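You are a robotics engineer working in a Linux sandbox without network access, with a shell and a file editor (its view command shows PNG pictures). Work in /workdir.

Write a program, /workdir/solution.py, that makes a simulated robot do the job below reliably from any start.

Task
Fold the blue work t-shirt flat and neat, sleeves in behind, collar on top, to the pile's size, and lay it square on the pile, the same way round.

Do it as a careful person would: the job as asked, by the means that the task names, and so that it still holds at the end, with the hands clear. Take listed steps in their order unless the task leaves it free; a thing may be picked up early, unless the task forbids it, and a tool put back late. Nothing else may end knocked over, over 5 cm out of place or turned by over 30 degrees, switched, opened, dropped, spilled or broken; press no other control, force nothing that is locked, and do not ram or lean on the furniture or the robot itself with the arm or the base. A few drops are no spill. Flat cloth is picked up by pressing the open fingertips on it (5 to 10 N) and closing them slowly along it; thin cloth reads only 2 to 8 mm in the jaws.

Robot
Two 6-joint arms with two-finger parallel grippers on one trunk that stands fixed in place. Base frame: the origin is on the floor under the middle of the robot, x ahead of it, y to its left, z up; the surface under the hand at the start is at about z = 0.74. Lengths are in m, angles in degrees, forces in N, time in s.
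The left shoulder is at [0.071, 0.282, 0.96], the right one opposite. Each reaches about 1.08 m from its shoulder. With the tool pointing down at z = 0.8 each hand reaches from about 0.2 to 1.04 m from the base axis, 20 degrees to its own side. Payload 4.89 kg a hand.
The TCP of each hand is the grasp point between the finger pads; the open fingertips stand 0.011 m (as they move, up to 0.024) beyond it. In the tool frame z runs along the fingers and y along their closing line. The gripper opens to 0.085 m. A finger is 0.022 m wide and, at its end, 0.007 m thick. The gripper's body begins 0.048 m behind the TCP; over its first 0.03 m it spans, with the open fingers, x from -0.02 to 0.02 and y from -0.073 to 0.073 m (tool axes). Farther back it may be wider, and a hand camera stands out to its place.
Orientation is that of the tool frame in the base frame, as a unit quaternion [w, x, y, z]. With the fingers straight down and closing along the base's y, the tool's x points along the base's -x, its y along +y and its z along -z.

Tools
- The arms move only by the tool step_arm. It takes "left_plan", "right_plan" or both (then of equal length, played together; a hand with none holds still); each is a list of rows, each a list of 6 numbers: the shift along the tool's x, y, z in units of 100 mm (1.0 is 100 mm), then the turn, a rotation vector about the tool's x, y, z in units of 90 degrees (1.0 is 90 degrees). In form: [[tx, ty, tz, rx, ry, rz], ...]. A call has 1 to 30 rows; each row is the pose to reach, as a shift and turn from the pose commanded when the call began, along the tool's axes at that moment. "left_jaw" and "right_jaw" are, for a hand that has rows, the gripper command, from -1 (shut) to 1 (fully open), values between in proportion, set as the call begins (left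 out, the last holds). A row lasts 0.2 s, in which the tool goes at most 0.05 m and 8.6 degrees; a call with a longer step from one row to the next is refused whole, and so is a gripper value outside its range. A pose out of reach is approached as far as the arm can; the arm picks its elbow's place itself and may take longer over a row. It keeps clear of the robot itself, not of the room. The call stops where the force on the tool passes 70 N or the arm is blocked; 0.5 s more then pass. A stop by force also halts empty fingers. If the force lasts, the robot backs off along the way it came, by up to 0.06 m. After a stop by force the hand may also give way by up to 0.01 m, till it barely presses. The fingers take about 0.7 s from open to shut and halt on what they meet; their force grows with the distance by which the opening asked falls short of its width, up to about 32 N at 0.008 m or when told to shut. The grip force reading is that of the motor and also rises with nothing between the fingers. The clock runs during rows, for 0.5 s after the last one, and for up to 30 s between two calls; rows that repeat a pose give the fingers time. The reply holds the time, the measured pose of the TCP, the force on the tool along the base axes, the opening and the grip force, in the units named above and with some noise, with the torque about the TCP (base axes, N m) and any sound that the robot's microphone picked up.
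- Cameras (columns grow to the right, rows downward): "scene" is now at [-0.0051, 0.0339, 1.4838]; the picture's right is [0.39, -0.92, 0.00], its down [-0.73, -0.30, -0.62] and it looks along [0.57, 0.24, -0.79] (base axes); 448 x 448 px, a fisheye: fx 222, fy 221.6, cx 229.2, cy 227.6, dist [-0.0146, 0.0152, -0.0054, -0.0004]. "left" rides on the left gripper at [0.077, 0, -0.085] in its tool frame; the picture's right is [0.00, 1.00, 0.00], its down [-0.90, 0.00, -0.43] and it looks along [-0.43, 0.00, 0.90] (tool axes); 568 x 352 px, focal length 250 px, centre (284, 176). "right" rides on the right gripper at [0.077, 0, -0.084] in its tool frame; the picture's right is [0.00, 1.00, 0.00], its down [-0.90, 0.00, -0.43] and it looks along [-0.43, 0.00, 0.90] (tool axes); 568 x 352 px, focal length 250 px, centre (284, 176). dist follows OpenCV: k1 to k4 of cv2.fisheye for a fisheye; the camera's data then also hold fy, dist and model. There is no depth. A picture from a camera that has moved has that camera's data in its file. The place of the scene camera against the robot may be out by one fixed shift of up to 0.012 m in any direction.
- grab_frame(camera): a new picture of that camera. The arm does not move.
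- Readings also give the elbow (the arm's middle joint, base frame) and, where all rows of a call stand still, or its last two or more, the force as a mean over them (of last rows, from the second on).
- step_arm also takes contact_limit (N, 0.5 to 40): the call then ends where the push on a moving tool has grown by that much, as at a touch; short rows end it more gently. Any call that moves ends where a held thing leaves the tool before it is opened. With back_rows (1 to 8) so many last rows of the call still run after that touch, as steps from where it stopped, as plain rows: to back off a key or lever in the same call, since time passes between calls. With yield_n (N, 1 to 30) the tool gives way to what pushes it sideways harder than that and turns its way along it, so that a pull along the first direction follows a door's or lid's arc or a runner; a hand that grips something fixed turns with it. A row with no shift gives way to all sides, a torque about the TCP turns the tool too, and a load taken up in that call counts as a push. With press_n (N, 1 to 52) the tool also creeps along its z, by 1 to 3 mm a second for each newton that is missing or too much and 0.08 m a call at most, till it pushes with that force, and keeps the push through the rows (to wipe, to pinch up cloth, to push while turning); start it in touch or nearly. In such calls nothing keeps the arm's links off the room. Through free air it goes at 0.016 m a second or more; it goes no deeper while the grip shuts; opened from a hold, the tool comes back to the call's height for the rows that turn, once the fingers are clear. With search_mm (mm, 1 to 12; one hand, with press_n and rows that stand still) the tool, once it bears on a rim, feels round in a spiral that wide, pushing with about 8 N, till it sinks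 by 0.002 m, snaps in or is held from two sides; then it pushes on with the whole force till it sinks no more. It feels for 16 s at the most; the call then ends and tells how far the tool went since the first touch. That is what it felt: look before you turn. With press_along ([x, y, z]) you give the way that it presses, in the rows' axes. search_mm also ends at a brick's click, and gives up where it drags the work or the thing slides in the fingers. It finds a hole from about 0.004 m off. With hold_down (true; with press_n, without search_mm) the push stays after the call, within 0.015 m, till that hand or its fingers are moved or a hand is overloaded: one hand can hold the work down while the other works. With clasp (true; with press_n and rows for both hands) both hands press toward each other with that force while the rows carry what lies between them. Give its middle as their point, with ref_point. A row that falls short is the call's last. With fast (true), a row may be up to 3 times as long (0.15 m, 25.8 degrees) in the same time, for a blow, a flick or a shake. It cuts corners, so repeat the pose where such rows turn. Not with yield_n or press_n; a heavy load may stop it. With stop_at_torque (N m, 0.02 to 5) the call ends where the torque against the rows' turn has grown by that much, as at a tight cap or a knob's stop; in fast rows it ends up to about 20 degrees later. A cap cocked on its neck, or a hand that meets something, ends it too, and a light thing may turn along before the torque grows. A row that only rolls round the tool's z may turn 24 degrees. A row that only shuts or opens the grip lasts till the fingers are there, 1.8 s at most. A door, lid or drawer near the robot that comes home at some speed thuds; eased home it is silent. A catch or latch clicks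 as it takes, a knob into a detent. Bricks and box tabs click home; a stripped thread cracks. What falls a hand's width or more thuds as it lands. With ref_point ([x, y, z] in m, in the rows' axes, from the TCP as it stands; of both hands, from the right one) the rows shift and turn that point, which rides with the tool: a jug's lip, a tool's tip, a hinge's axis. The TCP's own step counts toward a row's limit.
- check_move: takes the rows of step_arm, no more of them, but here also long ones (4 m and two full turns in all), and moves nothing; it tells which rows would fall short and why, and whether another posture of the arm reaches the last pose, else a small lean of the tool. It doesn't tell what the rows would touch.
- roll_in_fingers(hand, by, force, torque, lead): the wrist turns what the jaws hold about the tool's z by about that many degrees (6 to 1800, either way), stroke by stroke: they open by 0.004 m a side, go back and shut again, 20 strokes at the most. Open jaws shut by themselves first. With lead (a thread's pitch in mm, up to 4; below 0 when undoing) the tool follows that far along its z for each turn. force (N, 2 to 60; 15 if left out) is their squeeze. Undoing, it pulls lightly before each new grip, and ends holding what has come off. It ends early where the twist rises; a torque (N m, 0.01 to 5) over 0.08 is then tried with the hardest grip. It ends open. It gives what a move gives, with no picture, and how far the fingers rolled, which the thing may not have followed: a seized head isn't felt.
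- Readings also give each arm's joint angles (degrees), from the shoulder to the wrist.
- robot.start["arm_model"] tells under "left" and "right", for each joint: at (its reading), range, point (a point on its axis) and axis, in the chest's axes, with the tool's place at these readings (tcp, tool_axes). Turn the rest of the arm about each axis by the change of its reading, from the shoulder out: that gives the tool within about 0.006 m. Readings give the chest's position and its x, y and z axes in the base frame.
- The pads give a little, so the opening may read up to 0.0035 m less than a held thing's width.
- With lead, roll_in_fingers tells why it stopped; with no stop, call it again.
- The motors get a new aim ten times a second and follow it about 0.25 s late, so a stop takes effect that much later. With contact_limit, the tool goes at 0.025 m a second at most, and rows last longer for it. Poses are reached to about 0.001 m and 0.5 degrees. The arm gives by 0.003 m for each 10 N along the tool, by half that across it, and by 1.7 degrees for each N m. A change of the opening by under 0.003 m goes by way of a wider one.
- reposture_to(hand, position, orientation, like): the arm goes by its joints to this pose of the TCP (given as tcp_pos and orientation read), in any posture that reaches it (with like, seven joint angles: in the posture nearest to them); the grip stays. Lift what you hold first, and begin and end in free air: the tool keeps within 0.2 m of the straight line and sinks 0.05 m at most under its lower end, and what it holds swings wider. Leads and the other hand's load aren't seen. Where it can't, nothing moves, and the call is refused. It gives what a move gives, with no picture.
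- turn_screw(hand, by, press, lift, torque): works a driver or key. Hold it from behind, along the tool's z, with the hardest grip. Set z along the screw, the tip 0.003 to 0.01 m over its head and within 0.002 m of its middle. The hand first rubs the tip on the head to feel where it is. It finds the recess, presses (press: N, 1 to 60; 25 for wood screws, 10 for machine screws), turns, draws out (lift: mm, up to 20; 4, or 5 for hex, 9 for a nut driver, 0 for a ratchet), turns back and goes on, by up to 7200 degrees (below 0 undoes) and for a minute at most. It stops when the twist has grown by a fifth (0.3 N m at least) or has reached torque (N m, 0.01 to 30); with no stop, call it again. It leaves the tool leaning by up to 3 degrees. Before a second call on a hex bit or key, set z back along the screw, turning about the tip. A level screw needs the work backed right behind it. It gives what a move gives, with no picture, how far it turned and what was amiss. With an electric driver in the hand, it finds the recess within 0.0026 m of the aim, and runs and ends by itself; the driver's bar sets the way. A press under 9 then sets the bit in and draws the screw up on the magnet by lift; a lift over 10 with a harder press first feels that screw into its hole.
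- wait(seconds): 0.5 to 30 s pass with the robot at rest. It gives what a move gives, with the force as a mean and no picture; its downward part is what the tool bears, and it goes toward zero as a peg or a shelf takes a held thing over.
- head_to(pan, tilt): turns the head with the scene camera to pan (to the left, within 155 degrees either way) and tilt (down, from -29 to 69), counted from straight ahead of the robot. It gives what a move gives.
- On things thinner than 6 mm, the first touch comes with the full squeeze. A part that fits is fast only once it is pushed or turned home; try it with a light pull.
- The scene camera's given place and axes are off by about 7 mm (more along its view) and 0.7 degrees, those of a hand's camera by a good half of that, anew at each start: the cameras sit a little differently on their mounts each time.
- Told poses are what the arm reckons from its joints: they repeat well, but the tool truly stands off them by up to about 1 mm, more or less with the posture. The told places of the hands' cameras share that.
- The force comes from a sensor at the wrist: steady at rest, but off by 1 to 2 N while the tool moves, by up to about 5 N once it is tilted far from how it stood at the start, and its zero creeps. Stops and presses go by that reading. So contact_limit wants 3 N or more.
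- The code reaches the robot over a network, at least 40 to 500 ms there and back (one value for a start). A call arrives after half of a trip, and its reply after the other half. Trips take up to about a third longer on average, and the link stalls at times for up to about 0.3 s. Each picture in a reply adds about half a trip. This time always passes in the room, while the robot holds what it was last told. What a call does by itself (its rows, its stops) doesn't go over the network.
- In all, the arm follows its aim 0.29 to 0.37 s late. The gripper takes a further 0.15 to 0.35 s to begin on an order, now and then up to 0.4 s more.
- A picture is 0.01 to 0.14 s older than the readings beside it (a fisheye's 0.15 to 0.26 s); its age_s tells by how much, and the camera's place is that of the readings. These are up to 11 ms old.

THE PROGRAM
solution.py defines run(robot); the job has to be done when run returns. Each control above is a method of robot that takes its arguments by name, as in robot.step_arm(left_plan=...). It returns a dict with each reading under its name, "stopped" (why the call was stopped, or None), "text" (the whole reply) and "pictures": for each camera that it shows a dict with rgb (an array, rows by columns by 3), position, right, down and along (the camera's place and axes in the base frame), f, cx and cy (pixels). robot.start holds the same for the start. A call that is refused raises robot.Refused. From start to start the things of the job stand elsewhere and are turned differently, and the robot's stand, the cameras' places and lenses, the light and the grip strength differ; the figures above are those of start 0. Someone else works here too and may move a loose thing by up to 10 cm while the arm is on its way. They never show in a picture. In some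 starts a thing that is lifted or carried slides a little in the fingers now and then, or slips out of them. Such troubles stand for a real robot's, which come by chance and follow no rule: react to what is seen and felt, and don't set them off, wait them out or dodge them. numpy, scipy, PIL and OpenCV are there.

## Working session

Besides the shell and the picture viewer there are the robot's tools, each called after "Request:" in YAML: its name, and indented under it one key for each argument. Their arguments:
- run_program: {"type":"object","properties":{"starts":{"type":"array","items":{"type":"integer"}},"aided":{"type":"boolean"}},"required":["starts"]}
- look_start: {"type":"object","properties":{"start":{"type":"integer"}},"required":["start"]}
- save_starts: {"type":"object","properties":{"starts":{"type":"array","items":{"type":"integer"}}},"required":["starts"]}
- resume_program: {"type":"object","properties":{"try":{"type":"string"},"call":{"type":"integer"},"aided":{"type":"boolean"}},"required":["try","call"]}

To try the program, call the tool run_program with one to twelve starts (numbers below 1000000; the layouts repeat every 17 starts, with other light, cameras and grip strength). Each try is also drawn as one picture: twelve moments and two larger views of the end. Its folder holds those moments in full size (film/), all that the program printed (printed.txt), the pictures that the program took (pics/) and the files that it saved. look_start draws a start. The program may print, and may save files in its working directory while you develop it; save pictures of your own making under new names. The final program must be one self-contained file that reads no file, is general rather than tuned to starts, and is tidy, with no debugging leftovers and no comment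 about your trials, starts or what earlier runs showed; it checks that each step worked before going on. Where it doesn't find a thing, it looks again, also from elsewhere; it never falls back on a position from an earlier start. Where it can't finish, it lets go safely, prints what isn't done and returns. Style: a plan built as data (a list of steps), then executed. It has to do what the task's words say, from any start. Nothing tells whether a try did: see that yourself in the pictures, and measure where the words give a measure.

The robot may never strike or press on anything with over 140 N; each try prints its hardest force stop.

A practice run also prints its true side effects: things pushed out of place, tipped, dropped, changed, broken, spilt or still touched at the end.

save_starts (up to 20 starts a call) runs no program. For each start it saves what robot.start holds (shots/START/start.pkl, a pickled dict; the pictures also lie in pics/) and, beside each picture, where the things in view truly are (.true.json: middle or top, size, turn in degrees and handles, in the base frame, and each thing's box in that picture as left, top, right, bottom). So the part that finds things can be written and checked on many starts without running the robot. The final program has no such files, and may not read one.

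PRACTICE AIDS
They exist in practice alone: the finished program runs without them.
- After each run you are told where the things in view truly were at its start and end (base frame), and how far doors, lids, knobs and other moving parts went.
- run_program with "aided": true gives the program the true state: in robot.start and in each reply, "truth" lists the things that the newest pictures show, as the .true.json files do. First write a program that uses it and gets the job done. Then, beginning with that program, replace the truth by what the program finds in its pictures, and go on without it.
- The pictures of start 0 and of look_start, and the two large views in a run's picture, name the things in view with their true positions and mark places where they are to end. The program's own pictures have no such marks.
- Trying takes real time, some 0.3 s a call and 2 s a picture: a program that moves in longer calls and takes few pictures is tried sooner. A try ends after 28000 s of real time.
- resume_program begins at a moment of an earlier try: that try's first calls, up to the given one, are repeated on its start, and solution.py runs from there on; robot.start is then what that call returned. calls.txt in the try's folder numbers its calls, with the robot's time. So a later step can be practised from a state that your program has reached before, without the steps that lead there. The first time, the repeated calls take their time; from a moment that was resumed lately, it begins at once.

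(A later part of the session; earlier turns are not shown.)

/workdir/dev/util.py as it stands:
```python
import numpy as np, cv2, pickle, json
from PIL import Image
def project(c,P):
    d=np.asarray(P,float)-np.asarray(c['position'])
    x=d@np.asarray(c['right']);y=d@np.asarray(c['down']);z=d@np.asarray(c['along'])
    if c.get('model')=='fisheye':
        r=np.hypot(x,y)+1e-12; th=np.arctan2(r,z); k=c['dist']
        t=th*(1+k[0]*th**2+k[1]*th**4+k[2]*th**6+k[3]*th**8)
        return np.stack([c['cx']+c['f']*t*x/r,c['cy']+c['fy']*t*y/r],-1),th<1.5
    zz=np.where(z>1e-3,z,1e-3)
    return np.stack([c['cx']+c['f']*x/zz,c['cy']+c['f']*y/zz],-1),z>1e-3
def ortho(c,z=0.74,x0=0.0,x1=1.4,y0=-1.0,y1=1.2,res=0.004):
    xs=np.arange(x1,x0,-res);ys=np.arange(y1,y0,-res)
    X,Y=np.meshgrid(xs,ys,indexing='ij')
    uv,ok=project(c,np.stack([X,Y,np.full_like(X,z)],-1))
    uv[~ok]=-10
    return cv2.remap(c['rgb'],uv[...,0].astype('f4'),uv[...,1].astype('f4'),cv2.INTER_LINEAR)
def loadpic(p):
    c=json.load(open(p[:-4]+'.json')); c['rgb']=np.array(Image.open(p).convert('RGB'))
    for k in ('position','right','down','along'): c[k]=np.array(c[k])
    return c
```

```bash
cd /workdir; cat dev/core.py; cat dev/vis.py
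```

```text
import numpy as np
import cv2
from scipy import ndimage
from scipy.spatial.transform import Rotation

HANDS = ("left", "right")
OTHER = {"left": "right", "right": "left"}
SIDE = {"left": 1.0, "right": -1.0}
DOWN = np.diag([-1.0, 1.0, -1.0])
UP = np.array([0.0, 0.0, 1.0])
FULL_OPEN = 0.085
TABLE_Z = 0.74
MAST = np.array([-0.05, 0.0])
LEANS = np.array([(out, across) for out in range(-40, 111, 10) for across in range(-40, 41, 10)], float)


class Trouble(Exception):
    """A step did not work."""


class Missed(Trouble):
    """A step did not work, but it can simply be tried again."""


def unit(v):
    return np.asarray(v, float) / (np.linalg.norm(v, axis=-1, keepdims=True) + 1e-12)


def heading(v):
    return np.degrees(np.arctan2(v[1], v[0]))


def direction(degrees):
    return np.stack([np.cos(np.radians(degrees)), np.sin(np.radians(degrees))], -1)


def wrap(degrees, period=360.0):
    return (degrees + period / 2) % period - period / 2


# ---------------------------------------------------------------- arms
# A pose is [x, y, z, spin, lean_x, lean_y]: the downward tool is spun about the
# vertical, then its tip leans along the lean vector (degrees).

def pose(xy, z, spin=0.0, lean=(0.0, 0.0)):
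    return np.array([xy[0], xy[1], z, spin, lean[0], lean[1]], float)


def moved(p, xy=None, z=None, turn=0.0):
    """The pose p at another place, turned about the vertical."""
    lean = np.hypot(p[4], p[5]) * direction(heading(p[4:]) + turn)
    return pose(p if xy is None else xy, p[2] if z is None else z, p[3] + turn, lean)


def axes_of(poses):
    flat = np.reshape(poses, (-1, 6))
    zero = np.zeros(len(flat))
    lean = Rotation.from_rotvec(np.c_[flat[:, 5], -flat[:, 4], zero], degrees=True)
    spin = Rotation.from_rotvec(np.c_[zero, zero, flat[:, 3]], degrees=True)
    return (lean.as_matrix() @ spin.as_matrix() @ DOWN).reshape(np.shape(poses)[:-1] + (3, 3))


def arm_base(hand):
    return np.array([0.06, 0.42 * SIDE[hand], 0.96])


def arm_shape(hand, poses):
    """Balls (middles, radii) that cover the arm, and how well the joints allow the poses."""
    side, base, axes = SIDE[hand], arm_base(hand), axes_of(poses)
    tcp, x, y, z = poses[..., :3], axes[..., 0], axes[..., 1], axes[..., 2]
    wrist3 = tcp - 0.242 * z
    out = wrist3 - base
    radius = np.hypot(out[..., 0], out[..., 1])
    turn = np.arctan2(out[..., 1], out[..., 0]) + side * np.arcsin(0.134 / np.maximum(radius, 0.134))
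    ahead = np.stack([np.cos(turn), np.sin(turn), 0 * turn], -1)
    across = np.cross(UP, ahead)
    link = np.cross(z, across)
    wrist2 = wrist3 - 0.1 * unit(link)
    wrist1 = wrist2 + side * 0.127 * across
    far, high = np.sum((wrist2 - base) * ahead, -1), wrist2[..., 2] - base[2]
    span = np.hypot(far, high)
    rise = np.arctan2(high, far) + np.arccos(np.clip((span ** 2 + 0.425 ** 2 - 0.392 ** 2) / (0.85 * span), -1, 1))
    elbow = base + 0.425 * (np.cos(rise)[..., None] * ahead + np.sin(rise)[..., None] * UP)
    inward = -side * 0.138 * across
    balls = [(base + inward + (elbow - base) * k / 4, 0.06) for k in range(5)]
    balls += [(elbow + (wrist1 - elbow) * k / 4, 0.055 if k in (0, 4) else 0.045) for k in range(5)]
    balls += [(wrist2, 0.055), (wrist3, 0.055), (tcp - 0.16 * z, 0.045), (tcp - 0.1 * z, 0.045),
              (tcp - 0.06 * z + 0.04 * y, 0.027), (tcp - 0.06 * z - 0.04 * y, 0.027),
              (tcp + 0.08 * x - 0.092 * z, 0.028), (tcp, 0.003)]
    middles, radii = np.stack([b[0] for b in balls], -2), np.array([b[1] for b in balls])
    roll = np.degrees(np.arccos(np.clip(-np.sum(unit(link) * x, -1), -1, 1)))
    own = ball_gap(middles[..., :5, :], radii[:5], middles[..., 12:, :], radii[12:])
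    mast = np.min(np.linalg.norm(middles[..., :2] - MAST, axis=-1) - radii, axis=-1)
    ease = np.min([0.808 - span, span - 0.16, radius - 0.22, (166 - roll) / 100, own - 0.02, mast - 0.1,
                   np.linalg.norm(link, axis=-1) - 0.4], axis=0)
    return middles, radii, ease


def ball_gap(a, a_radii, b, b_radii):
    apart = np.sqrt(np.abs(np.sum(a * a, -1)[..., None] + np.sum(b * b, -1)[..., None, :] - 2 * a @ b.swapaxes(-1, -2)))
    return np.min(apart - a_radii[:, None] - b_radii, axis=(-1, -2))


def arms_gap(poses):
    return ball_gap(*arm_shape("left", poses["left"])[:2], *arm_shape("right", poses["right"])[:2])


class Table:
    """The table top; walls stand along its far and left edges."""

    def __init__(self, near=0.0, far=2.0, right=-2.0, left=2.0):
        self.near, self.far, self.right, self.left = near, far, right, left

    def inside(self, xy):
        x, y = np.moveaxis(np.asarray(xy), -1, 0)[:2]
        return np.min([x - self.near, self.far - x, y - self.right, self.left - y], axis=0)

    def ease(self, hand, poses):
        """Positive where the arm reaches the poses, clear of the table, what lies on it and the walls."""
        middles, radii, ease = arm_shape(hand, poses)
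        room = np.min([self.far - middles[..., 0], self.left - middles[..., 1],
                       middles[..., 2] - TABLE_Z - 0.06 * (np.arange(len(radii)) < 12)], axis=0) - radii
        return np.minimum(ease, room.min(-1))

    def strain(self, hand, poses, other, slack=0.0):
        """By how much the poses are out of reach or too near the room or the other arm."""
        gap = arms_gap({hand: poses, OTHER[hand]: other})
        return np.maximum(slack / 4 - self.ease(hand, poses), 0) + np.maximum(0.03 + slack - gap, 0)

    def leaned(self, hand, path, other):
        """The path with as little and as even a lean added as keeps it free of strain."""
        out = outward(hand, path)
        frames = np.stack([out, out[:, ::-1] * [-1, 1]], 1)
        tries = np.repeat(path[:, None], len(LEANS), 1)
        tries[..., 4:] += LEANS @ frames
        costs = self.strain(hand, tries, other[:, None], 0.02)
        costs = 2e3 * costs + 1e6 * costs ** 2 + np.linalg.norm(LEANS, axis=1) / 10
        costs[-1] *= 8
        change = np.sum((LEANS[:, None] - LEANS) ** 2, -1) / 30
        total, links = np.where(np.any(LEANS, 1), np.inf, 0), []
        for cost in costs[1:]:
            links.append((total + change).argmin(1))
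            total = (total + change).min(1) + cost
        picks = [total.argmin()]
        for link in links[::-1]:
            picks.insert(0, link[picks[0]])
        best = tries[np.arange(len(path)), picks]
        allowed = self.strain(hand, best, other, 0.01)
        for _ in range(6):
            trial = best.copy()
            trial[1:-1] = (path + ndimage.uniform_filter1d(best - path, 3, axis=0))[1:-1]
            fine = self.strain(hand, trial, other, 0.01) <= allowed
            best[fine] = trial[fine]
        return best

    def trace(self, stops, moving):
        """Closely spaced poses through each hand's stops, leaned where needed, and the worst strain left."""
        marks = np.r_[0, np.cumsum(np.floor(row_counts(stops, 0.03, 10.0)) + 1)]
        paths = {hand: resample(stops[hand], marks, np.arange(marks[-1] + 1)) for hand in HANDS}
        for hand in [*moving] * len(moving):
            if self.strain(hand, paths[hand], paths[OTHER[hand]])[1:].any():
                paths[hand] = self.leaned(hand, paths[hand], paths[OTHER[hand]])
        strain = np.max([self.strain(hand, paths[hand], paths[OTHER[hand]]) for hand in moving], axis=0)
        return {hand: paths[hand] for hand in moving}, strain.max() - strain[0]


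def outward(hand, poses):
    return unit(np.asarray(poses)[..., :2] - arm_base(hand)[:2])


class Arms:
    """Moves the hands along ways given in the base frame."""

    def __init__(self, robot):
        self.robot, self.now, self.table = robot, robot.start, Table()
        self.aim = {hand: self.measured(hand) for hand in HANDS}

    def measured(self, hand):
        w, x, y, z = self.now[hand + "_orientation"]
        axes, place = Rotation.from_quat([x, y, z, w]).as_matrix(), self.now[hand + "_tcp_pos"]
        lean = np.degrees(np.arccos(np.clip(-axes[2, 2], -1, 1))) * unit(axes[:2, 2])
        spun = DOWN @ axes_of(pose(place, 0, 0, lean)).T @ axes @ DOWN
        ahead = heading(outward(hand, place)) + 10 * SIDE[hand]
        return pose(place, place[2], ahead + wrap(heading(spun[:, 0]) - ahead), lean)

    def force(self, hand):
        return np.array(self.now[hand + "_ft_force"])

    def width(self, hand):
        return self.now[hand + "_width"]

    def play(self, rows, jaws=None, **options):
        """Runs one pose a row. Returns why the arms stopped, or None."""
        for first in range(0, len(next(iter(rows.values()))), 30):
            call = dict(options)
            for hand, path in rows.items():
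                part, axes = np.array(path[first:first + 30]), axes_of(self.aim[hand])
                shifts = (part[:, :3] - self.aim[hand][:3]) @ axes * 10
                turns = Rotation.from_matrix(axes.T @ axes_of(part)).as_rotvec(degrees=True) / 90
                call[hand + "_plan"] = np.c_[shifts, turns].tolist()
                if jaws and hand in jaws:
                    call[hand + "_jaw"] = float(np.clip(2 * jaws[hand] / FULL_OPEN - 1, -1, 1))
            self.now = self.robot.step_arm(**call)
            for hand, path in rows.items():
                asked, reached = path[first:first + 30][-1], self.measured(hand)
                exact = not (self.now["stopped"] or "press_n" in options)
                near = np.linalg.norm(asked[:3] - reached[:3]) < 0.01 and np.abs(asked[3:] - reached[3:]).max() < 4
                self.aim[hand] = np.array(asked) if exact and near else reached
            if self.now["stopped"]:
                return self.now["stopped"]
        return None

    def trace(self, ways):
        count = len(next(iter(ways.values())))
        stops = {hand: np.array([self.aim[hand], *ways.get(hand, [self.aim[hand]] * count)]) for hand in HANDS}
        return self.table.trace(stops, sorted(ways, reverse=True))

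    def go(self, ways, speed=0.24, jaws=None, rest=0, fast=False):
        """Moves each hand through its waypoints, the hands in step."""
        paths, strain = self.trace(ways)
        if strain > 0.008:
            raise Trouble("the arms find no free way")
        marks = np.r_[0, np.cumsum(row_counts(paths, speed * 0.2, 20.0 if fast else 8.0))]
        at = np.r_[np.linspace(0, marks[-1], int(marks[-1]) + 2)[1:], [marks[-1]] * rest]
        rows = {hand: resample(path, marks, at) for hand, path in paths.items()}
        stopped = self.play(rows, jaws, **({"fast": True} if fast else {}))
        if stopped and "left the tool" in stopped and min(self.width(hand) for hand in HANDS) > 0.02:
            return self.go({hand: way[-1:] for hand, way in ways.items()}, speed, jaws, rest, fast)
        if stopped:
            raise Trouble(stopped)
        for hand, path in paths.items():
            if np.linalg.norm(path[-1, :3] - self.measured(hand)[:3]) > 0.02:
                raise Trouble(f"the {hand} hand fell short of its aim")

    def grip(self, hands, opening, rows=1, **options):
        self.play({hand: [self.aim[hand]] * rows for hand in hands}, dict.fromkeys(hands, opening), **options)


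def row_counts(paths, step, turn):
    """How many rows each stretch of the paths takes."""
    steps = [np.diff(path, axis=0) for path in paths.values()]
    return np.max([np.maximum(np.linalg.norm(s[:, :3], axis=1) / step,
                              1.1 * np.linalg.norm(s[:, 3:], axis=1) / turn) for s in steps], axis=0)


def resample(points, marks, at):
    return np.stack([np.interp(at, marks, column) for column in np.transpose(points)], -1)


def tip_reach(opening):
    """How far the fingertips stand beyond the TCP."""
    return 0.024 - 0.013 * (opening / FULL_OPEN) ** 2.6


def grasp_choices(table, hand, xy, closing, z, strict, turn):
    """Poses that set both fingertips down at xy and leave room for the turn to come; the cheapest first."""
    ahead = heading(outward(hand, xy))
    spin, tilt = (g.ravel() for g in np.meshgrid(ahead + wrap(closing + 90 + np.arange(0, 360, 10.0) - ahead),
                                                 [0, 10, 20, 28, 35, 40, -10, -20, -30, -40]))
    poses = np.c_[np.tile([xy[0], xy[1], z], (len(spin), 1)), spin, tilt[:, None] * direction(spin)]
    twist = np.maximum(np.abs(spin - ahead), np.abs(spin + 0.7 * turn - ahead))
    cost = strict * np.abs(wrap(spin + 90 - closing, 180)) + np.abs(tilt) + 0.1 * twist
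    cost[(table.ease(hand, poses) < 0) | (twist > 125)] = np.inf
    best = np.argsort(cost)[:60]
    return poses[best], cost[best]


def choose_grasps(table, spots, z, standing, strict=1.0, turn=0.0):
    """A pose for each hand's (place, closing direction) with the arms clear of each other, and the cost."""
    found = {hand: grasp_choices(table, hand, *spots[hand], z, strict, turn) if hand in spots
             else (standing[hand][None], np.zeros(1)) for hand in HANDS}
    (left, left_cost), (right, right_cost) = found["left"], found["right"]
    gap = arms_gap({"left": left[:, None], "right": right[None]})
    cost = np.where(gap > 0.03, left_cost[:, None] + right_cost + 500 * np.maximum(0.08 - gap, 0), np.inf)
    picks = dict(zip(HANDS, np.unravel_index(cost.argmin(), cost.shape)))
    return {hand: found[hand][0][picks[hand]] for hand in spots}, cost.min()


# ---------------------------------------------------------------- seeing
CELL = 0.0025
NECK = np.array([(-0.016, 0.001), (-0.011, 0.04), (0.0, 0.075), (-0.013, 0.09), (-0.04, 0.15), (-0.06, 0.19)])


def project(camera, points):
    """Pixels of points in the base frame; those behind the camera fall outside the picture."""
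    offset = np.asarray(points, float) - camera["position"]
    x, y, z = (offset @ np.asarray(camera[axis]) for axis in ("right", "down", "along"))
    scale = 1 / np.maximum(z, 1e-6)
    if camera.get("model") == "fisheye":
        angle = np.arctan2(np.hypot(x, y), z)
        scale = angle * np.polyval([*camera["dist"][::-1], 1], angle ** 2) / (np.hypot(x, y) + 1e-12)
        scale = np.where(angle < 1.1, scale, 1e6)
    return np.stack([camera["cx"] + camera["f"] * scale * x,
                     camera["cy"] + camera.get("fy", camera["f"]) * scale * y], -1)


class View:
    """Pictures laid out as a map of a level plane; the first picture that shows a cell gives its colour."""

    def __init__(self, cameras, low, high, z, balls=()):
        self.low, self.z = np.array(low, float), z
        self.xy = np.stack(np.meshgrid(*(np.arange(a, b, CELL) for a, b in zip(low, high)), indexing="ij"), -1)
        self.seen = np.zeros(self.xy.shape[:2], bool)
        self.rgb = np.ones(self.seen.shape + (3,), np.float32)
        points = np.dstack([self.xy, np.full(self.seen.shape, z)])
        for camera in cameras:
            pixels = np.clip(project(camera, points), -9, 9999).astype(np.float32)
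            rgb, free = balanced(camera)
            new = (cv2.remap(free, pixels, None, cv2.INTER_LINEAR) > 0.99) & ~self.seen
            rays = unit(points - camera["position"])
            for middle, radius in balls:
                offset = middle - camera["position"]
                new &= rays @ offset < np.sqrt(max(offset @ offset - (radius + 0.015) ** 2, 0))
            self.rgb[new] = cv2.remap(rgb, pixels, None, cv2.INTER_LINEAR)[new]
            self.seen |= new
        smooth = cv2.GaussianBlur(self.rgb, (0, 0), 0.7)
        self.cloth = ndimage.binary_opening((blueness(smooth) > 0.14) & (smooth[..., 2] - smooth[..., 0] > 0.11))

    def cells(self, xy):
        return (np.asarray(xy) - self.low) / CELL

    def sample(self, field, xy):
        return ndimage.map_coordinates(field.astype(np.float32), np.moveaxis(self.cells(xy), -1, 0),
                                       order=1, mode="nearest")

    def area(self, polygon):
        corners = np.round(self.cells(polygon)[:, ::-1]).astype(np.int32)
        return cv2.fillPoly(np.zeros(self.seen.shape, np.uint8), [corners], 1) > 0

    def blobs(self, mask, least=0.004):
        """The connected parts of the mask, holes filled, the largest first."""
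        labels = ndimage.label(mask)[0]
        sizes = np.bincount(labels.ravel()) * CELL ** 2
        return [ndimage.binary_fill_holes(labels == k) for k in np.argsort(-sizes) if k and sizes[k] > least]

    def edge(self):
        """Where cloth is seen to end."""
        filled = ndimage.binary_fill_holes(self.cloth)
        return filled & ndimage.binary_dilation(self.seen & ~filled) & ndimage.binary_erosion(self.seen, iterations=4)

    def outline(self, blob):
        """Evenly spaced points anticlockwise round the blob."""
        contour = max(cv2.findContours(blob.astype(np.uint8), cv2.RETR_EXTERNAL, cv2.CHAIN_APPROX_NONE)[0], key=len)
        ring = ndimage.gaussian_filter1d(self.low + CELL * contour[:, 0, ::-1], 1.0, axis=0, mode="wrap")
        return spaced(np.vstack([ring, ring[:1]]))


def spaced(line):
    marks = np.r_[0, np.cumsum(np.linalg.norm(np.diff(line, axis=0), axis=1))]
    return resample(line, marks, np.arange(0, marks[-1], CELL))


def blueness(rgb):
    return (rgb[..., 2] - rgb[..., 0]) / (rgb[..., 2] + rgb[..., 0] + 0.05)


def balanced(camera):
    """The picture scaled so that its light grey is white, and where the fingers leave it free."""
    rgb = camera["rgb"].astype(np.float32)
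    red = rgb[..., 0]
    rgb /= np.median(rgb[red >= np.percentile(red, 80)], axis=0)
    free = np.ones(red.shape, np.float32)
    if camera.get("model") != "fisheye":
        smooth = cv2.GaussianBlur(rgb, (0, 0), 1.5)
        labels = ndimage.label((smooth[..., 2] < 0.3) & (blueness(smooth) < 0.15))[0]
        fingers = np.isin(labels, labels[-1][labels[-1] > 0])
        fingers[:int(camera["cy"] + 0.12 * camera["f"])] = False
        free[ndimage.binary_dilation(fingers, iterations=12)] = 0
    return rgb, free
```

```bash
cd /workdir; cat dev/find.py; cat dev/dbg.py dev/e11.py dev/var.py dev/mk.sh dev/lg.sh dev/last.sh dev/pk.py dev/fin.py dev/top.py dev/crop.py
```

```text
class Frame:
    """Level axes on a shirt: the first runs toward the collar, the second to the left of that."""

    def __init__(self, origin, angle, size=None):
        self.origin, self.angle, self.size = np.array(origin, float), angle, size
        self.axes = direction(np.array([angle, angle + 90.0]))

    def at(self, along, across=0.0):
        return self.origin + np.array([along, across]) @ self.axes

    def local(self, xy):
        return (xy - self.origin) @ self.axes.T

    def corners(self, margin=0.0):
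        return self.origin + np.array([(1, 1), (-1, 1), (-1, -1), (1, -1)]) * (self.size / 2 + margin) @ self.axes

    def extent(self, outline, axis, at):
        """Where the outline crosses the line that runs along this axis at that place on the other."""
        local = self.local(outline)
        crossings = local[np.abs(local[:, 1 - axis] - at) < 1.5 * CELL, axis]
        if len(crossings) == 0:
            raise Trouble("the shirt has an unexpected shape")
        return np.array([crossings.min(), crossings.max()])


def brightening(view, axis):
    """How fast the view gets lighter along this axis, away from cloth."""
    usable = ndimage.binary_erosion(view.seen & ~view.cloth, iterations=8)
    return ndimage.gaussian_filter(np.log(view.rgb[..., 0] + 0.3), 3, order=(1 - axis, axis)) * usable


def find_table(camera, over):
    """The edges of the light top that lies under the given point."""
    view = View([camera], (0.0, over[1] - 1.3), (1.7, over[1] + 1.3), TABLE_Z)
    lines = (view.xy[:, 0, 0], view.xy[0, :, 1])
    edges = [over[0] + np.array([-0.2, 0.2]), over[1] + np.array([-0.45, 0.45])]
    for axis in (0, 1, 0):
        within = (lines[1 - axis] > edges[1 - axis][0]) & (lines[1 - axis] < edges[1 - axis][1])
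        step = np.median(np.compress(within, brightening(view, axis), 1 - axis), 1 - axis)
        low = lines[axis][np.argmax(step * (lines[axis] < over[axis] + 0.15))]
        edges[axis] = low, lines[axis][np.argmin(step * (lines[axis] > max(low + 0.4, over[axis])))]
    return Table(*edges[0], *edges[1])


def find_near_edge(view, table):
    """The table's near edge in a closer view."""
    x, y = view.xy[:, 0, 0], view.xy[0, :, 1]
    step = brightening(view, 0)[:, y < table.left - 0.05].sum(1) * (np.abs(x - table.near) < 0.05)
    return x[step.argmax()] if step.max() > 1 else table.near


def boxed(outline, angle):
    """The rectangle that the outline's sides follow, near the given angle."""
    frame = Frame(outline.mean(0), angle)
    along = np.linspace(-0.3, 0.3, 15) * np.ptp(frame.local(outline)[:, 0])
    middles = np.array([frame.extent(outline, 1, at).mean() for at in along])
    frame = Frame(frame.origin, angle + np.degrees(np.median((middles[7:] - middles[:8]) / (along[7] - along[0]))))
    sides = np.median([frame.extent(outline, 1, at) for at in along], axis=0)
    ends = np.array([frame.extent(outline, 0, sides.mean() + k * np.ptp(sides)) for k in np.linspace(-0.35, 0.35, 29)])
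    ends = np.array([np.median(ends[:, 0]), ends[:, 1].max()])
    return Frame(frame.at(ends.mean(), sides.mean()), frame.angle, np.array([np.ptp(ends), np.ptp(sides)]))


def find_pile(view):
    """The widest stretch of cloth without creases, as a rectangle that points to its collar."""
    blue = cv2.GaussianBlur(view.rgb[..., 2], (0, 0), 1.0)
    smooth = view.cloth & (blue > 0.75 * ndimage.grey_closing(blue, 11))
    depths = [ndimage.distance_transform_edt(blob) * CELL for blob in view.blobs(smooth | printed(view), 0.04)]
    if not depths:
        return None
    depth = max(depths, key=np.max)
    core = view.blobs(depth > 0.6 * depth.max(), 0)[0]
    middle, size, angle = cv2.minAreaRect(view.xy[core].astype(np.float32))
    box = view.area(Frame(middle, angle, np.array(size)).corners(0.6 * depth.max() + 0.02))
    outline = view.outline(view.blobs(box & view.cloth, 0)[0])
    neck, misfit = match(outline, neck_pattern(0.125))
    return boxed(outline, neck.angle + wrap(angle - neck.angle, 90))


def find_rim(view, pile):
    """Points on the edge of the cloth round the pile, in its axes."""
    edge = view.edge() & view.area(pile.corners(0.04))
    return pile.local(view.xy[edge])[::4]


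def find_again(view, pile, rim):
    """The pile's frame, moved to where its rim follows the edge of the cloth best, and the mean misfit there."""
    distance = np.minimum(ndimage.distance_transform_edt(~view.edge()) * CELL, 0.02)
    for reach, swing in ((0.12, 24), (0.012, 3)):
        places = pile.origin + np.stack(np.meshgrid(*[np.linspace(-reach, reach, 25)] * 2), -1).reshape(-1, 2)
        angles = pile.angle + np.linspace(-swing, swing, 13)
        misfits = np.array([view.sample(distance, places[:, None] + rim @ Frame((0, 0), angle).axes).mean(1)
                            for angle in angles])
        angle, place = np.unravel_index(misfits.argmin(), misfits.shape)
        pile = Frame(places[place], angles[angle], pile.size)
    return pile, misfits.min()


def printed(view):
    """The light lettering on the cloth."""
    red = cv2.GaussianBlur(view.rgb[..., 0], (0, 0), 1.0)
    inner = ndimage.binary_erosion(ndimage.binary_fill_holes(view.cloth), iterations=6)
    return inner & (red > 1.6 * ndimage.median_filter(red, 21))


def match(outline, pattern, facing=None, near=None):
    """Where a stretch of the outline best follows the pattern, and the mean misfit there."""
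    ring, shape = outline @ [1, 1j], pattern @ [1, 1j]
    stretches = ring[(np.arange(len(ring))[:, None] + np.arange(len(shape))) % len(ring)]
    turns = np.exp(1j * np.angle(stretches @ np.conj(shape - shape.mean())))
    rests = stretches - turns[:, None] * shape
    origins, angles, misfits = rests.mean(1), np.angle(turns, deg=True), rests.std(1)
    if facing is not None:
        misfits += np.abs(wrap(angles - facing)) > 40
    if near is not None:
        misfits += np.abs(origins - complex(*near)) > 0.05
    best = misfits.argmin()
    return Frame((origins[best].real, origins[best].imag), angles[best]), misfits[best]


def neck_pattern(right, left=None):
    """The outline of a crew neck and its shoulders, so far to each side; the origin is between the collar's tips."""
    line = spaced(np.vstack([NECK[::-1] * [1, -1], NECK]))
    return line[(line[:, 1] > -right) & (line[:, 1] < (left or right))]


def find_hem(outline):
    """The middle of a straight edge between two square corners, and its width."""
    fits = [(*match(outline, spaced([(0.12, w / 2), (0, w / 2), (0, -w / 2), (0.12, -w / 2)]), 0), w)
            for w in np.arange(0.40, 0.50, 0.005)]
    return min(fits, key=lambda fit: fit[1])


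def find_tip(outline, toward, jut=0.0):
    """The end of cloth that reaches farthest that way, or juts out most; the first axis leads into the cloth."""
    k = np.argmax(outline @ unit(toward) + jut * np.linalg.norm(outline - outline.mean(0), axis=1))
    near = np.take(outline, k + np.arange(-20, 21), axis=0, mode="wrap")
    tip = Frame(outline[k], heading(unit(near.mean(0) - outline[k]) + 0.5 * direction(heading(near[-1] - near[0]) + 90)))
    depth, across = tip.local(near[5:-5]).T
    across = across[depth < depth.min() + 0.018]
    return Frame(tip.at(depth.min(), (across.min() + across.max()) / 2), tip.angle)

import time as _time
np.set_printoptions(precision=3,suppress=True,linewidth=300)
class Spy:
    """dev only: logs calls to a file"""
    def __init__(self, robot):
        self._r=robot; self.start=robot.start; self.Refused=robot.Refused; self._t=_time.time(); self.last=robot.start; self._n=0
        self._f=open("log.txt","w")
    def note(self,*a): print(*a,file=self._f,flush=True)
    def __getattr__(self,name):
        def call(**kw):
            o=getattr(self._r,name)(**kw); self._n+=1
            self.last=o={**self.last,**o}
            odd=[l for l in o['text'].split('\n') if not l.startswith(('time','left_','right_','left joints','right joints','chest','head','pictures'))]
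            k={a:(len(b) if a.endswith('plan') else (round(b,2) if isinstance(b,float) else b)) for a,b in kw.items()}
            t=self.truth() if name=='grab_frame' else None
            self.note(f"{self._n} [{_time.time()-self._t:.0f}r {o['time']:.1f}s] {name} {k}", *[f"{h[0]}:{np.round(o[h+'_tcp_pos'],3).tolist()} F{o[h+'_ft_force']} w{o[h+'_width']}" for h in HANDS if h+'_plan' in kw], *odd, (t['own_corners'],t['neck'],t['lies_open'],t['top_z'],t['corners']) if t and 'own_corners' in t else (t or ''))
            return o
        return call
    def truth(self):
        for t in self.last.get("truth", []) or []:
            if t["name"].startswith("blue work"): return t

LAY=[(0.838, -0.392, 0.519, 0.7), (0.765, -0.476, 0.435, 0.612), (0.487, -0.538, 0.183, 0.54), (0.745, -0.392, 0.439, 0.684), (0.869, -0.297, 0.543, 0.812), (0.527, -0.293, 0.263, 0.696), (0.514, -0.379, 0.251, 0.704), (0.862, -0.406, 0.507, 0.7), (0.856, -0.039, 0.559, 0.948), (0.836, -0.277, 0.471, 0.748), (0.491, -0.289, 0.235, 0.724), (0.608, -0.291, 0.327, 0.7), (0.709, -0.379, 0.415, 0.592), (0.777, -0.33, 0.443, 0.692), (0.502, -0.54, 0.183, 0.576), (0.512, -0.346, 0.255, 0.7), (0.845, -0.133, 0.491, 0.856)]

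def run(robot):
    import traceback
    robot=Spy(robot); job=Job(robot); plan=PLAN
    if RESUME:
        name,T,P,H=RESUME; plan=PLAN[[n for n,_ in PLAN].index(name):]
        job.table=job.arms.table=Table(*T); job.pile=Frame(P[:2],P[2],np.array(P[3:])); job.holding=set(H); job.rim=job.pile.local(spaced(job.pile.corners()[[0,1,2,3,0]]))[::4]
    for name,step in plan:
        for k in range(3):
            robot.note("##",name)
            if job.pile: robot.note("@",robot._n,repr((name,[round(float(v),4) for v in vars(job.table).values()],np.round([*job.pile.origin,job.pile.angle,*job.pile.size],4).tolist(),list(job.holding))))
            try:
                step(job)
                if step is survey: V.update(VARS.get(int(np.argmin([np.hypot(*(l[:2]-job.pile.origin-0.005))+0.3*abs(l[3]-job.table.left) for l in LAY])),{})); print(V)
                break
            except Exception as e:
                print(robot._n,"FAIL",name,repr(e)[:100],[f.name for f in traceback.extract_tb(e.__traceback__)][2:])
                if not isinstance(e,Missed) or k==2:
                    robot.grab_frame(camera="scene"); return
    print("done",robot._n)
V=dict(pull=1.5,ins=0.06,xo=0.085,add=0.01,lean=40,end=0.02,narrow=0.012)
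VARS={2:dict(lean=0,end=.025),5:dict(lean=55),10:dict(ins=.05,xo=.075),11:dict(add=.02),15:dict(lean=20,narrow=.022,pull=1.0),0:dict(pull=1.0)}
cd /workdir; (cat dev/core.py dev/vis.py dev/find.py dev/job.py dev/dbg.py dev/e11.py; [ -f dev/var.py ] && cat dev/var.py; if [ -n "$1" ]; then L=$(grep "^@ .*$2" runs/$1/log.txt | head -1); echo "$L" >&2; echo "RESUME=$(echo "$L" | cut -d" " -f3-)"; else echo RESUME=None; fi) > solution.py; python3 -c "import solution"; date
cut -c1-${W:-230} /workdir/runs/$1/log.txt | sed "s/_plan//g; s/step_arm//; s/'//g; s/, /,/g; s/0\././g; s/array//g; s/left/l/g; s/right/r/g;s/fast: True/F/"
cd /workdir; R=$(ls runs | tail -1); W=${W:-180} sh dev/lg.sh $R | grep -v '^@' | tail -${1:-14}; rm -f /tmp/a.png /tmp/b.png
python3 dev/fin.py 1 0.00083 $(ls runs/$R/pics/*right.png | tail -1); mv /tmp/a.png /tmp/b.png
B=${B:-100,60,380,275} python3 dev/crop.py 2 300 $(ls runs/$R/pics/*scene.png | tail -4)
python3 -c "
from PIL import Image
a,b=Image.open('/tmp/a.png'),Image.open('/tmp/b.png');c=Image.new('RGB',(a.width+b.width,600));c.paste(a,(0,0));c.paste(b,(a.width,0));c.save('/tmp/a.png')"; date
# pk.py "step words" camera index runs... : picture files of a step
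import sys,re,glob,os
def pics(run):
    step='';out=[]
    for l in open(f'/workdir/runs/{run}/log.txt'):
        if l.startswith('##'): step=l[3:].strip()
        m=re.match(r"(\d+) .* grab_frame \{'camera': '(\w+)'",l)
        if m: out.append((step,m.group(2),int(m.group(1))))
    fs=sorted(f for f in glob.glob(f'/workdir/runs/{run}/pics/*.png') if not os.path.basename(f).startswith('000'))[-len(out):]
    return [(s,c,n,f[9:]) for (s,c,n),f in zip(out,fs)]
if __name__=='__main__':
    runs=[os.path.basename(r) for a in sys.argv[2:] for r in sorted(glob.glob('/workdir/runs/'+a))]
    for spec in sys.argv[1].split(','):
        w,cam,k=spec.split(':')
        for r in runs:
            L=[f for s,c,n,f in pics(r) if w in s and c[0]==cam]
            try: print(*(L if k=='*' else [L[int(k)]]))
            except IndexError: pass
import sys,json,re,os; sys.path.insert(0,'/workdir/dev')
from util import *
# fin.py cols res files : ortho round the pile (from the run's log) with the pile's rectangle
cols=int(sys.argv[1]); res=float(sys.argv[2]); ims=[]; Z=float(os.environ.get('Z',0.785)); R=0.25
for f in sys.argv[3:]:
    L=[l for l in open(os.path.dirname(f)+'/../log.txt') if l.startswith('@') and 'onto the pile' in l][-1]
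    P=eval(L.split(' ',2)[2])[2]
    x1,y1=P[0]+R,P[1]+R
    o=ortho(loadpic(f),Z,x1-2*R,x1,y1-2*R,y1,res)[:int((2*R-.004)/res),:int((2*R-.004)/res)].copy()
    a=np.radians(P[2]); A=np.array([[np.cos(a),np.sin(a)],[-np.sin(a),np.cos(a)]])
    for m,c in ((0,(255,0,0)),(0.025,(255,200,0))):
        q=P[:2]+np.array([(1,1),(-1,1),(-1,-1),(1,-1)])*(np.array(P[3:5])/2+m)@A
        cv2.polylines(o,[np.int32(np.c_[y1-q[:,1],x1-q[:,0]]/res)],True,c,1)
    cv2.putText(o,f.replace('runs/','').replace('pics/','')[:-4],(5,10),0,0.38,(255,0,0))
    ims.append(o)
while len(ims)%cols: ims.append(0*ims[0])
Image.fromarray(np.vstack([np.hstack(ims[k:k+cols]) for k in range(0,len(ims),cols)])).save('/tmp/a.png')
import sys,json,re; sys.path.insert(0,'/workdir/dev')
from util import *
# top.py cols res files : ortho views of the table's left 1.3 m with 10 cm ticks
L=json.load(open('/workdir/dev/layouts.json'))
cols=int(sys.argv[1]); res=float(sys.argv[2]); ims=[]
import os; wd=float(os.environ.get('WD',0.95)); Z=float(os.environ.get('Z',0.745))
for f in sys.argv[3:]:
    l=L[str(int(re.search(r'start(\d+)',f).group(1))%17)]
    x0,x1,y1=l['x0']-0.06,l['x0']+0.79,l['yL']+0.02-float(os.environ.get('OFF',0))
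    o=ortho(loadpic(f),Z,x0,x1,y1-wd,y1,res)[:int(.845/res),:int((wd-.005)/res)].copy()
    for x in np.arange(0,1.41,0.1):
        cv2.putText(o,f'{x:.1f}',(0,int((x1-x)/res)+3),0,0.3,(255,0,0))
        for y in np.arange(-1,1.21,0.1): cv2.circle(o,(int((y1-y)/res),int((x1-x)/res)),1,(255,0,0),-1)
    for y in np.arange(-1,1.21,0.2): cv2.putText(o,f'{y:.1f}',(int((y1-y)/res)-8,o.shape[0]-2),0,0.3,(255,0,0))
    cv2.putText(o,f.replace('runs/','').replace('pics/','')[:-4],(25,10),0,0.38,(255,255,0))
    ims.append(o)
while len(ims)%cols: ims.append(0*ims[0])
Image.fromarray(np.vstack([np.hstack(ims[k:k+cols]) for k in range(0,len(ims),cols)])).save('/tmp/a.png')
import sys,json,re,os; sys.path.insert(0,'/workdir/dev')
from util import *
# crop.py cols height files: scene pictures cropped round the table, hand pictures whole
cols=int(sys.argv[1]); H=int(sys.argv[2]); ims=[]; W=int(H*1.3)
b=[int(v) for v in os.environ.get('B','90,40,390,290').split(',')]
for f in sys.argv[3:]:
    o=np.array(Image.open(f).convert('RGB'))
    o=o[b[1]:b[3],b[0]:b[2]] if 'scene' in f else o[:,55:-55]
    o=cv2.resize(o,(W,H),interpolation=cv2.INTER_CUBIC)
    cv2.putText(o,f.replace('runs/','').replace('pics/','')[:-4],(2,10),0,0.38,(255,0,0)); ims.append(o)
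while len(ims)%cols: ims.append(0*ims[0])
Image.fromarray(np.vstack([np.hstack(ims[k:k+cols]) for k in range(0,len(ims),cols)])).save('/tmp/a.png')
```

```bash
cd /workdir; W=220 sh dev/lg.sh 023_start38 | grep -v '^@' | tail -22; grep '^@' runs/023_start38/log.txt | sed -n '1p;2p;5p;$p'; cat runs/023_start38/printed.txt; echo; W=220 sh dev/lg.sh 023_start36 | grep -v '^@' | tail -14;  grep '^@' runs/023_start36/log.txt | tail -1
```

```text
140 [1864r 218.2s]  {r: 3,l: 3} l:[.607,.24,.759] F[-.5,-1.2,11.4] w.0856 r:[.736,.235,.755] F[-1.5,-1.1,3.7] w.0856 
141 [1913r 221.9s]  {press_n: 7.0,l: 1,l_jaw: -1.0,r: 1,r_jaw: -1.0} l:[.601,.24,.769] F[.2,-.6,13.5] w.0084 r:[.735,.235,.768] F[.5,1.0,6.2] w.0044 
## fold the shirt onto the pile
142 [1985r 226.0s]  {r: 17,l: 17} l:[.579,.24,1.157] F[1.5,.0,-1.4] w.008 r:[.722,.235,1.156] F[-.1,-3.6,-5.4] w.004 
143 [1987r 226.0s] grab_frame {camera: scene} taken ([[.561,.214,.876],[.649,.243,.887],[.71,.231,.92],[.564,.255,.953]],[.636,.314,.804],.1,1.178,[[.782,.231,1.159],[.754,.31
144 [2038r 23.9s]  {r: 20,l: 20} l:[.866,-.202,1.153] F[-1.1,-1.9,.5] w.0076 r:[.914,-.336,1.156] F[.0,-2.1,-3.0] w.004 
145 [2040r 23.9s] grab_frame {camera: scene} taken ([[.907,-.232,.875],[.892,-.271,.87],[.881,-.307,.896],[.896,-.203,.942]],[.937,-.213,.769],.09,1.175,[[.975,-.353,1.009],[.9
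146 [2084r 234.3s]  {r: 12,l: 12} l:[.567,-.3,.814] F[.3,-.6,7.1] w.0076 r:[.617,-.437,.813] F[.9,-1.8,-2.5] w.004 
147 [2086r 234.3s] grab_frame {camera: scene} taken ([[.8,-.233,.781],[.812,-.283,.782],[.805,-.33,.789],[.754,-.196,.801]],[.929,-.21,.788],.27,.84,[[.927,-.343,.787],[.815,
148 [2109r 236.4s]  {l: 1,l_jaw: -.06,r: 1,r_jaw: -.06} l:[.568,-.3,.814] F[-1.5,-1.0,3.9] w.0396 r:[.617,-.437,.813] F[.9,-1.8,-1.6] w.04 
149 [2119r 237.8s]  {r: 4,l: 4} l:[.519,-.316,.873] F[-2.0,-1.2,2.5] w.0396 r:[.593,-.491,.867] F[.2,-2.3,-3.6] w.04 
150 [2120r 238.9s]  {r: 2,l: 2} l:[.52,-.317,.952] F[-1.8,-1.0,1.9] w.0396 r:[.594,-.491,.946] F[.3,-2.5,-3.2] w.04 
## check the folded shirt
151 [2122r 242.1s]  {F,r: 8,r_jaw: 1.0,l: 8} l:[.454,.45,1.137] F[.6,-.4,.1] w.0396 r:[.676,-.316,1.186] F[-.2,.0,-.5] w.0853 
152 [2123r 242.1s] grab_frame {camera: r} taken ([[.8,-.233,.781],[.814,-.283,.783],[.805,-.33,.789],[.756,-.195,.8]],[.929,-.21,.787],.28,.836,[[.924,-.351,.796],[.825,-
153 [2124r 242.1s] grab_frame {camera: scene} taken ([[.8,-.233,.781],[.814,-.283,.783],[.805,-.33,.789],[.756,-.195,.8]],[.929,-.21,.787],.28,.836,[[.924,-.351,.796],[.825,-
## push the pile back to its place
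154 [2125r 244.3s]  {F,r: 2,r_jaw: 1.0,l: 2} l:[.454,.45,1.137] F[.3,-.4,-.3] w.0396 r:[.668,-.316,1.238] F[.2,.1,-.2] w.0853 
155 [2127r 244.3s] grab_frame {camera: r} taken ([[.8,-.233,.781],[.814,-.283,.783],[.805,-.33,.789],[.756,-.195,.8]],[.929,-.21,.787],.28,.836,[[.924,-.351,.796],[.825,-
156 [2130r 247.4s]  {r: 11} r:[.523,-.392,.758] F[-.3,-.6,-.7] w.0853 
157 [2150r 249.7s]  {r: 11} r:[.615,-.362,.766] F[-3.1,-2.3,3.0] w.0863 stops so far: 1,the hardest at 70 N stopped in row 9 (r hand): the force on the tool passed its limit at 70 N (the r
158 [2152r 249.7s] grab_frame {camera: scene} taken ([[.854,-.211,.781],[.87,-.261,.782],[.861,-.308,.788],[.81,-.174,.8]],[.985,-.187,.779],.29,.834,[[.982,-.326,.795],[.87,
@ 5 ("look at the table's near edge", [0.52, 1.3, -0.5702, 0.8473], [0.8693, -0.3047, 18.6324, 0.3611, 0.273], [])
@ 7 ('pinch a corner of the shirt', [0.525, 1.3, -0.5702, 0.8473], [0.8693, -0.3047, 18.6324, 0.3611, 0.273], [])
@ 29 ('spread the shirt by its diagonal', [0.525, 1.3, -0.5702, 0.8473], [0.7446, -0.3168, 18.6324, 0.3611, 0.273], ['left'])
@ 153 ('push the pile back to its place', [0.525, 1.3, -0.5702, 0.8473], [0.7446, -0.3168, 18.6324, 0.3611, 0.273], [])
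{'pull': 1.5, 'ins': 0.06, 'xo': 0.085, 'add': 0.01, 'lean': 40, 'end': 0.02, 'narrow': 0.012}
157 FAIL push the pile back to its place Trouble('stopped in row 9 (right hand): the force on the tool passed its limit at 70 N (the readings ['push_pile', 'go']

70 [1053r 114.4s]  {r: 2,l: 2} l:[.407,.22,.765] F[.3,.6,6.3] w.0351 r:[.442,-.191,.765] F[-1.4,-.3,4.3] w.0348 
71 [1065r 115.4s]  {r: 1,l: 1} l:[.407,.22,.765] F[-1.6,-.3,7.4] w.0351 r:[.442,-.191,.765] F[-1.7,.1,8.3] w.0348 
72 [1142r 121.2s]  {press_n: 7.0,l: 1,l_jaw: -1.0,r: 1,r_jaw: -1.0} l:[.408,.22,.766] F[-2.2,1.4,11.2] w.0057 r:[.442,-.19,.766] F[-.7,.6,3.5] w.0039 
## lay the shirt out face up
73 [1223r 126.5s]  {r: 22,l: 22} l:[.812,.34,1.456] F[.3,-3.1,-1.3] w.0057 r:[.812,-.099,1.456] F[-1.4,5.8,-3.4] w.0036 
74 [1274r 13.4s]  {r: 15,l: 15} l:[.319,.337,.944] F[.5,-2.3,-.1] w.0057 r:[.319,-.1,.945] F[-.4,2.5,-.1] w.0036 
75 [1300r 131.8s]  {l: 1,l_jaw: -.06} l:[.32,.338,.945] F[-.4,.2,.1] w.0405 
76 [1313r 132.9s]  {l: 2} l:[.319,.338,1.024] F[-.2,.2,-.3] w.0405 
77 [1331r 134.7s]  {r: 5} r:[.319,-.101,.946] F[-.4,1.0,-1.5] w.0036 
## pinch the shoulder on the first fold line
78 [1347r 136.5s]  {F,l: 5,l_jaw: 1.0} l:[.624,.095,1.188] F[-1.1,.1,-.5] w.0852 
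79 [1350r 136.5s] grab_frame {camera: l} taken ([[.273,.278,.75],[.311,-.085,.911],[.717,-.113,.745],[.716,.354,.741]],[.828,.119,.745],.79,.936,[[.79,-.131,.748],[.749,.
NECK [.854 .105] 3.488584728089578 .013535792235665907
80 [1356r 136.5s] grab_frame {camera: scene} taken ([[.273,.278,.75],[.311,-.085,.911],[.717,-.113,.745],[.716,.354,.741]],[.828,.119,.745],.79,.936,[[.79,-.131,.748],[.749,0
@ 77 ('pinch the shoulder on the first fold line', [0.2325, 0.9525, -0.8306, 0.5619], [0.5053, -0.5132, 5.0374, 0.3573, 0.2744], ['right'])
```

```bash
cd /workdir; rm -f /tmp/a.png; python3 dev/top.py 4 0.002 $(python3 dev/pk.py "pinch the shoulder:l:0" "023_*")
```

```text
(no output)
```

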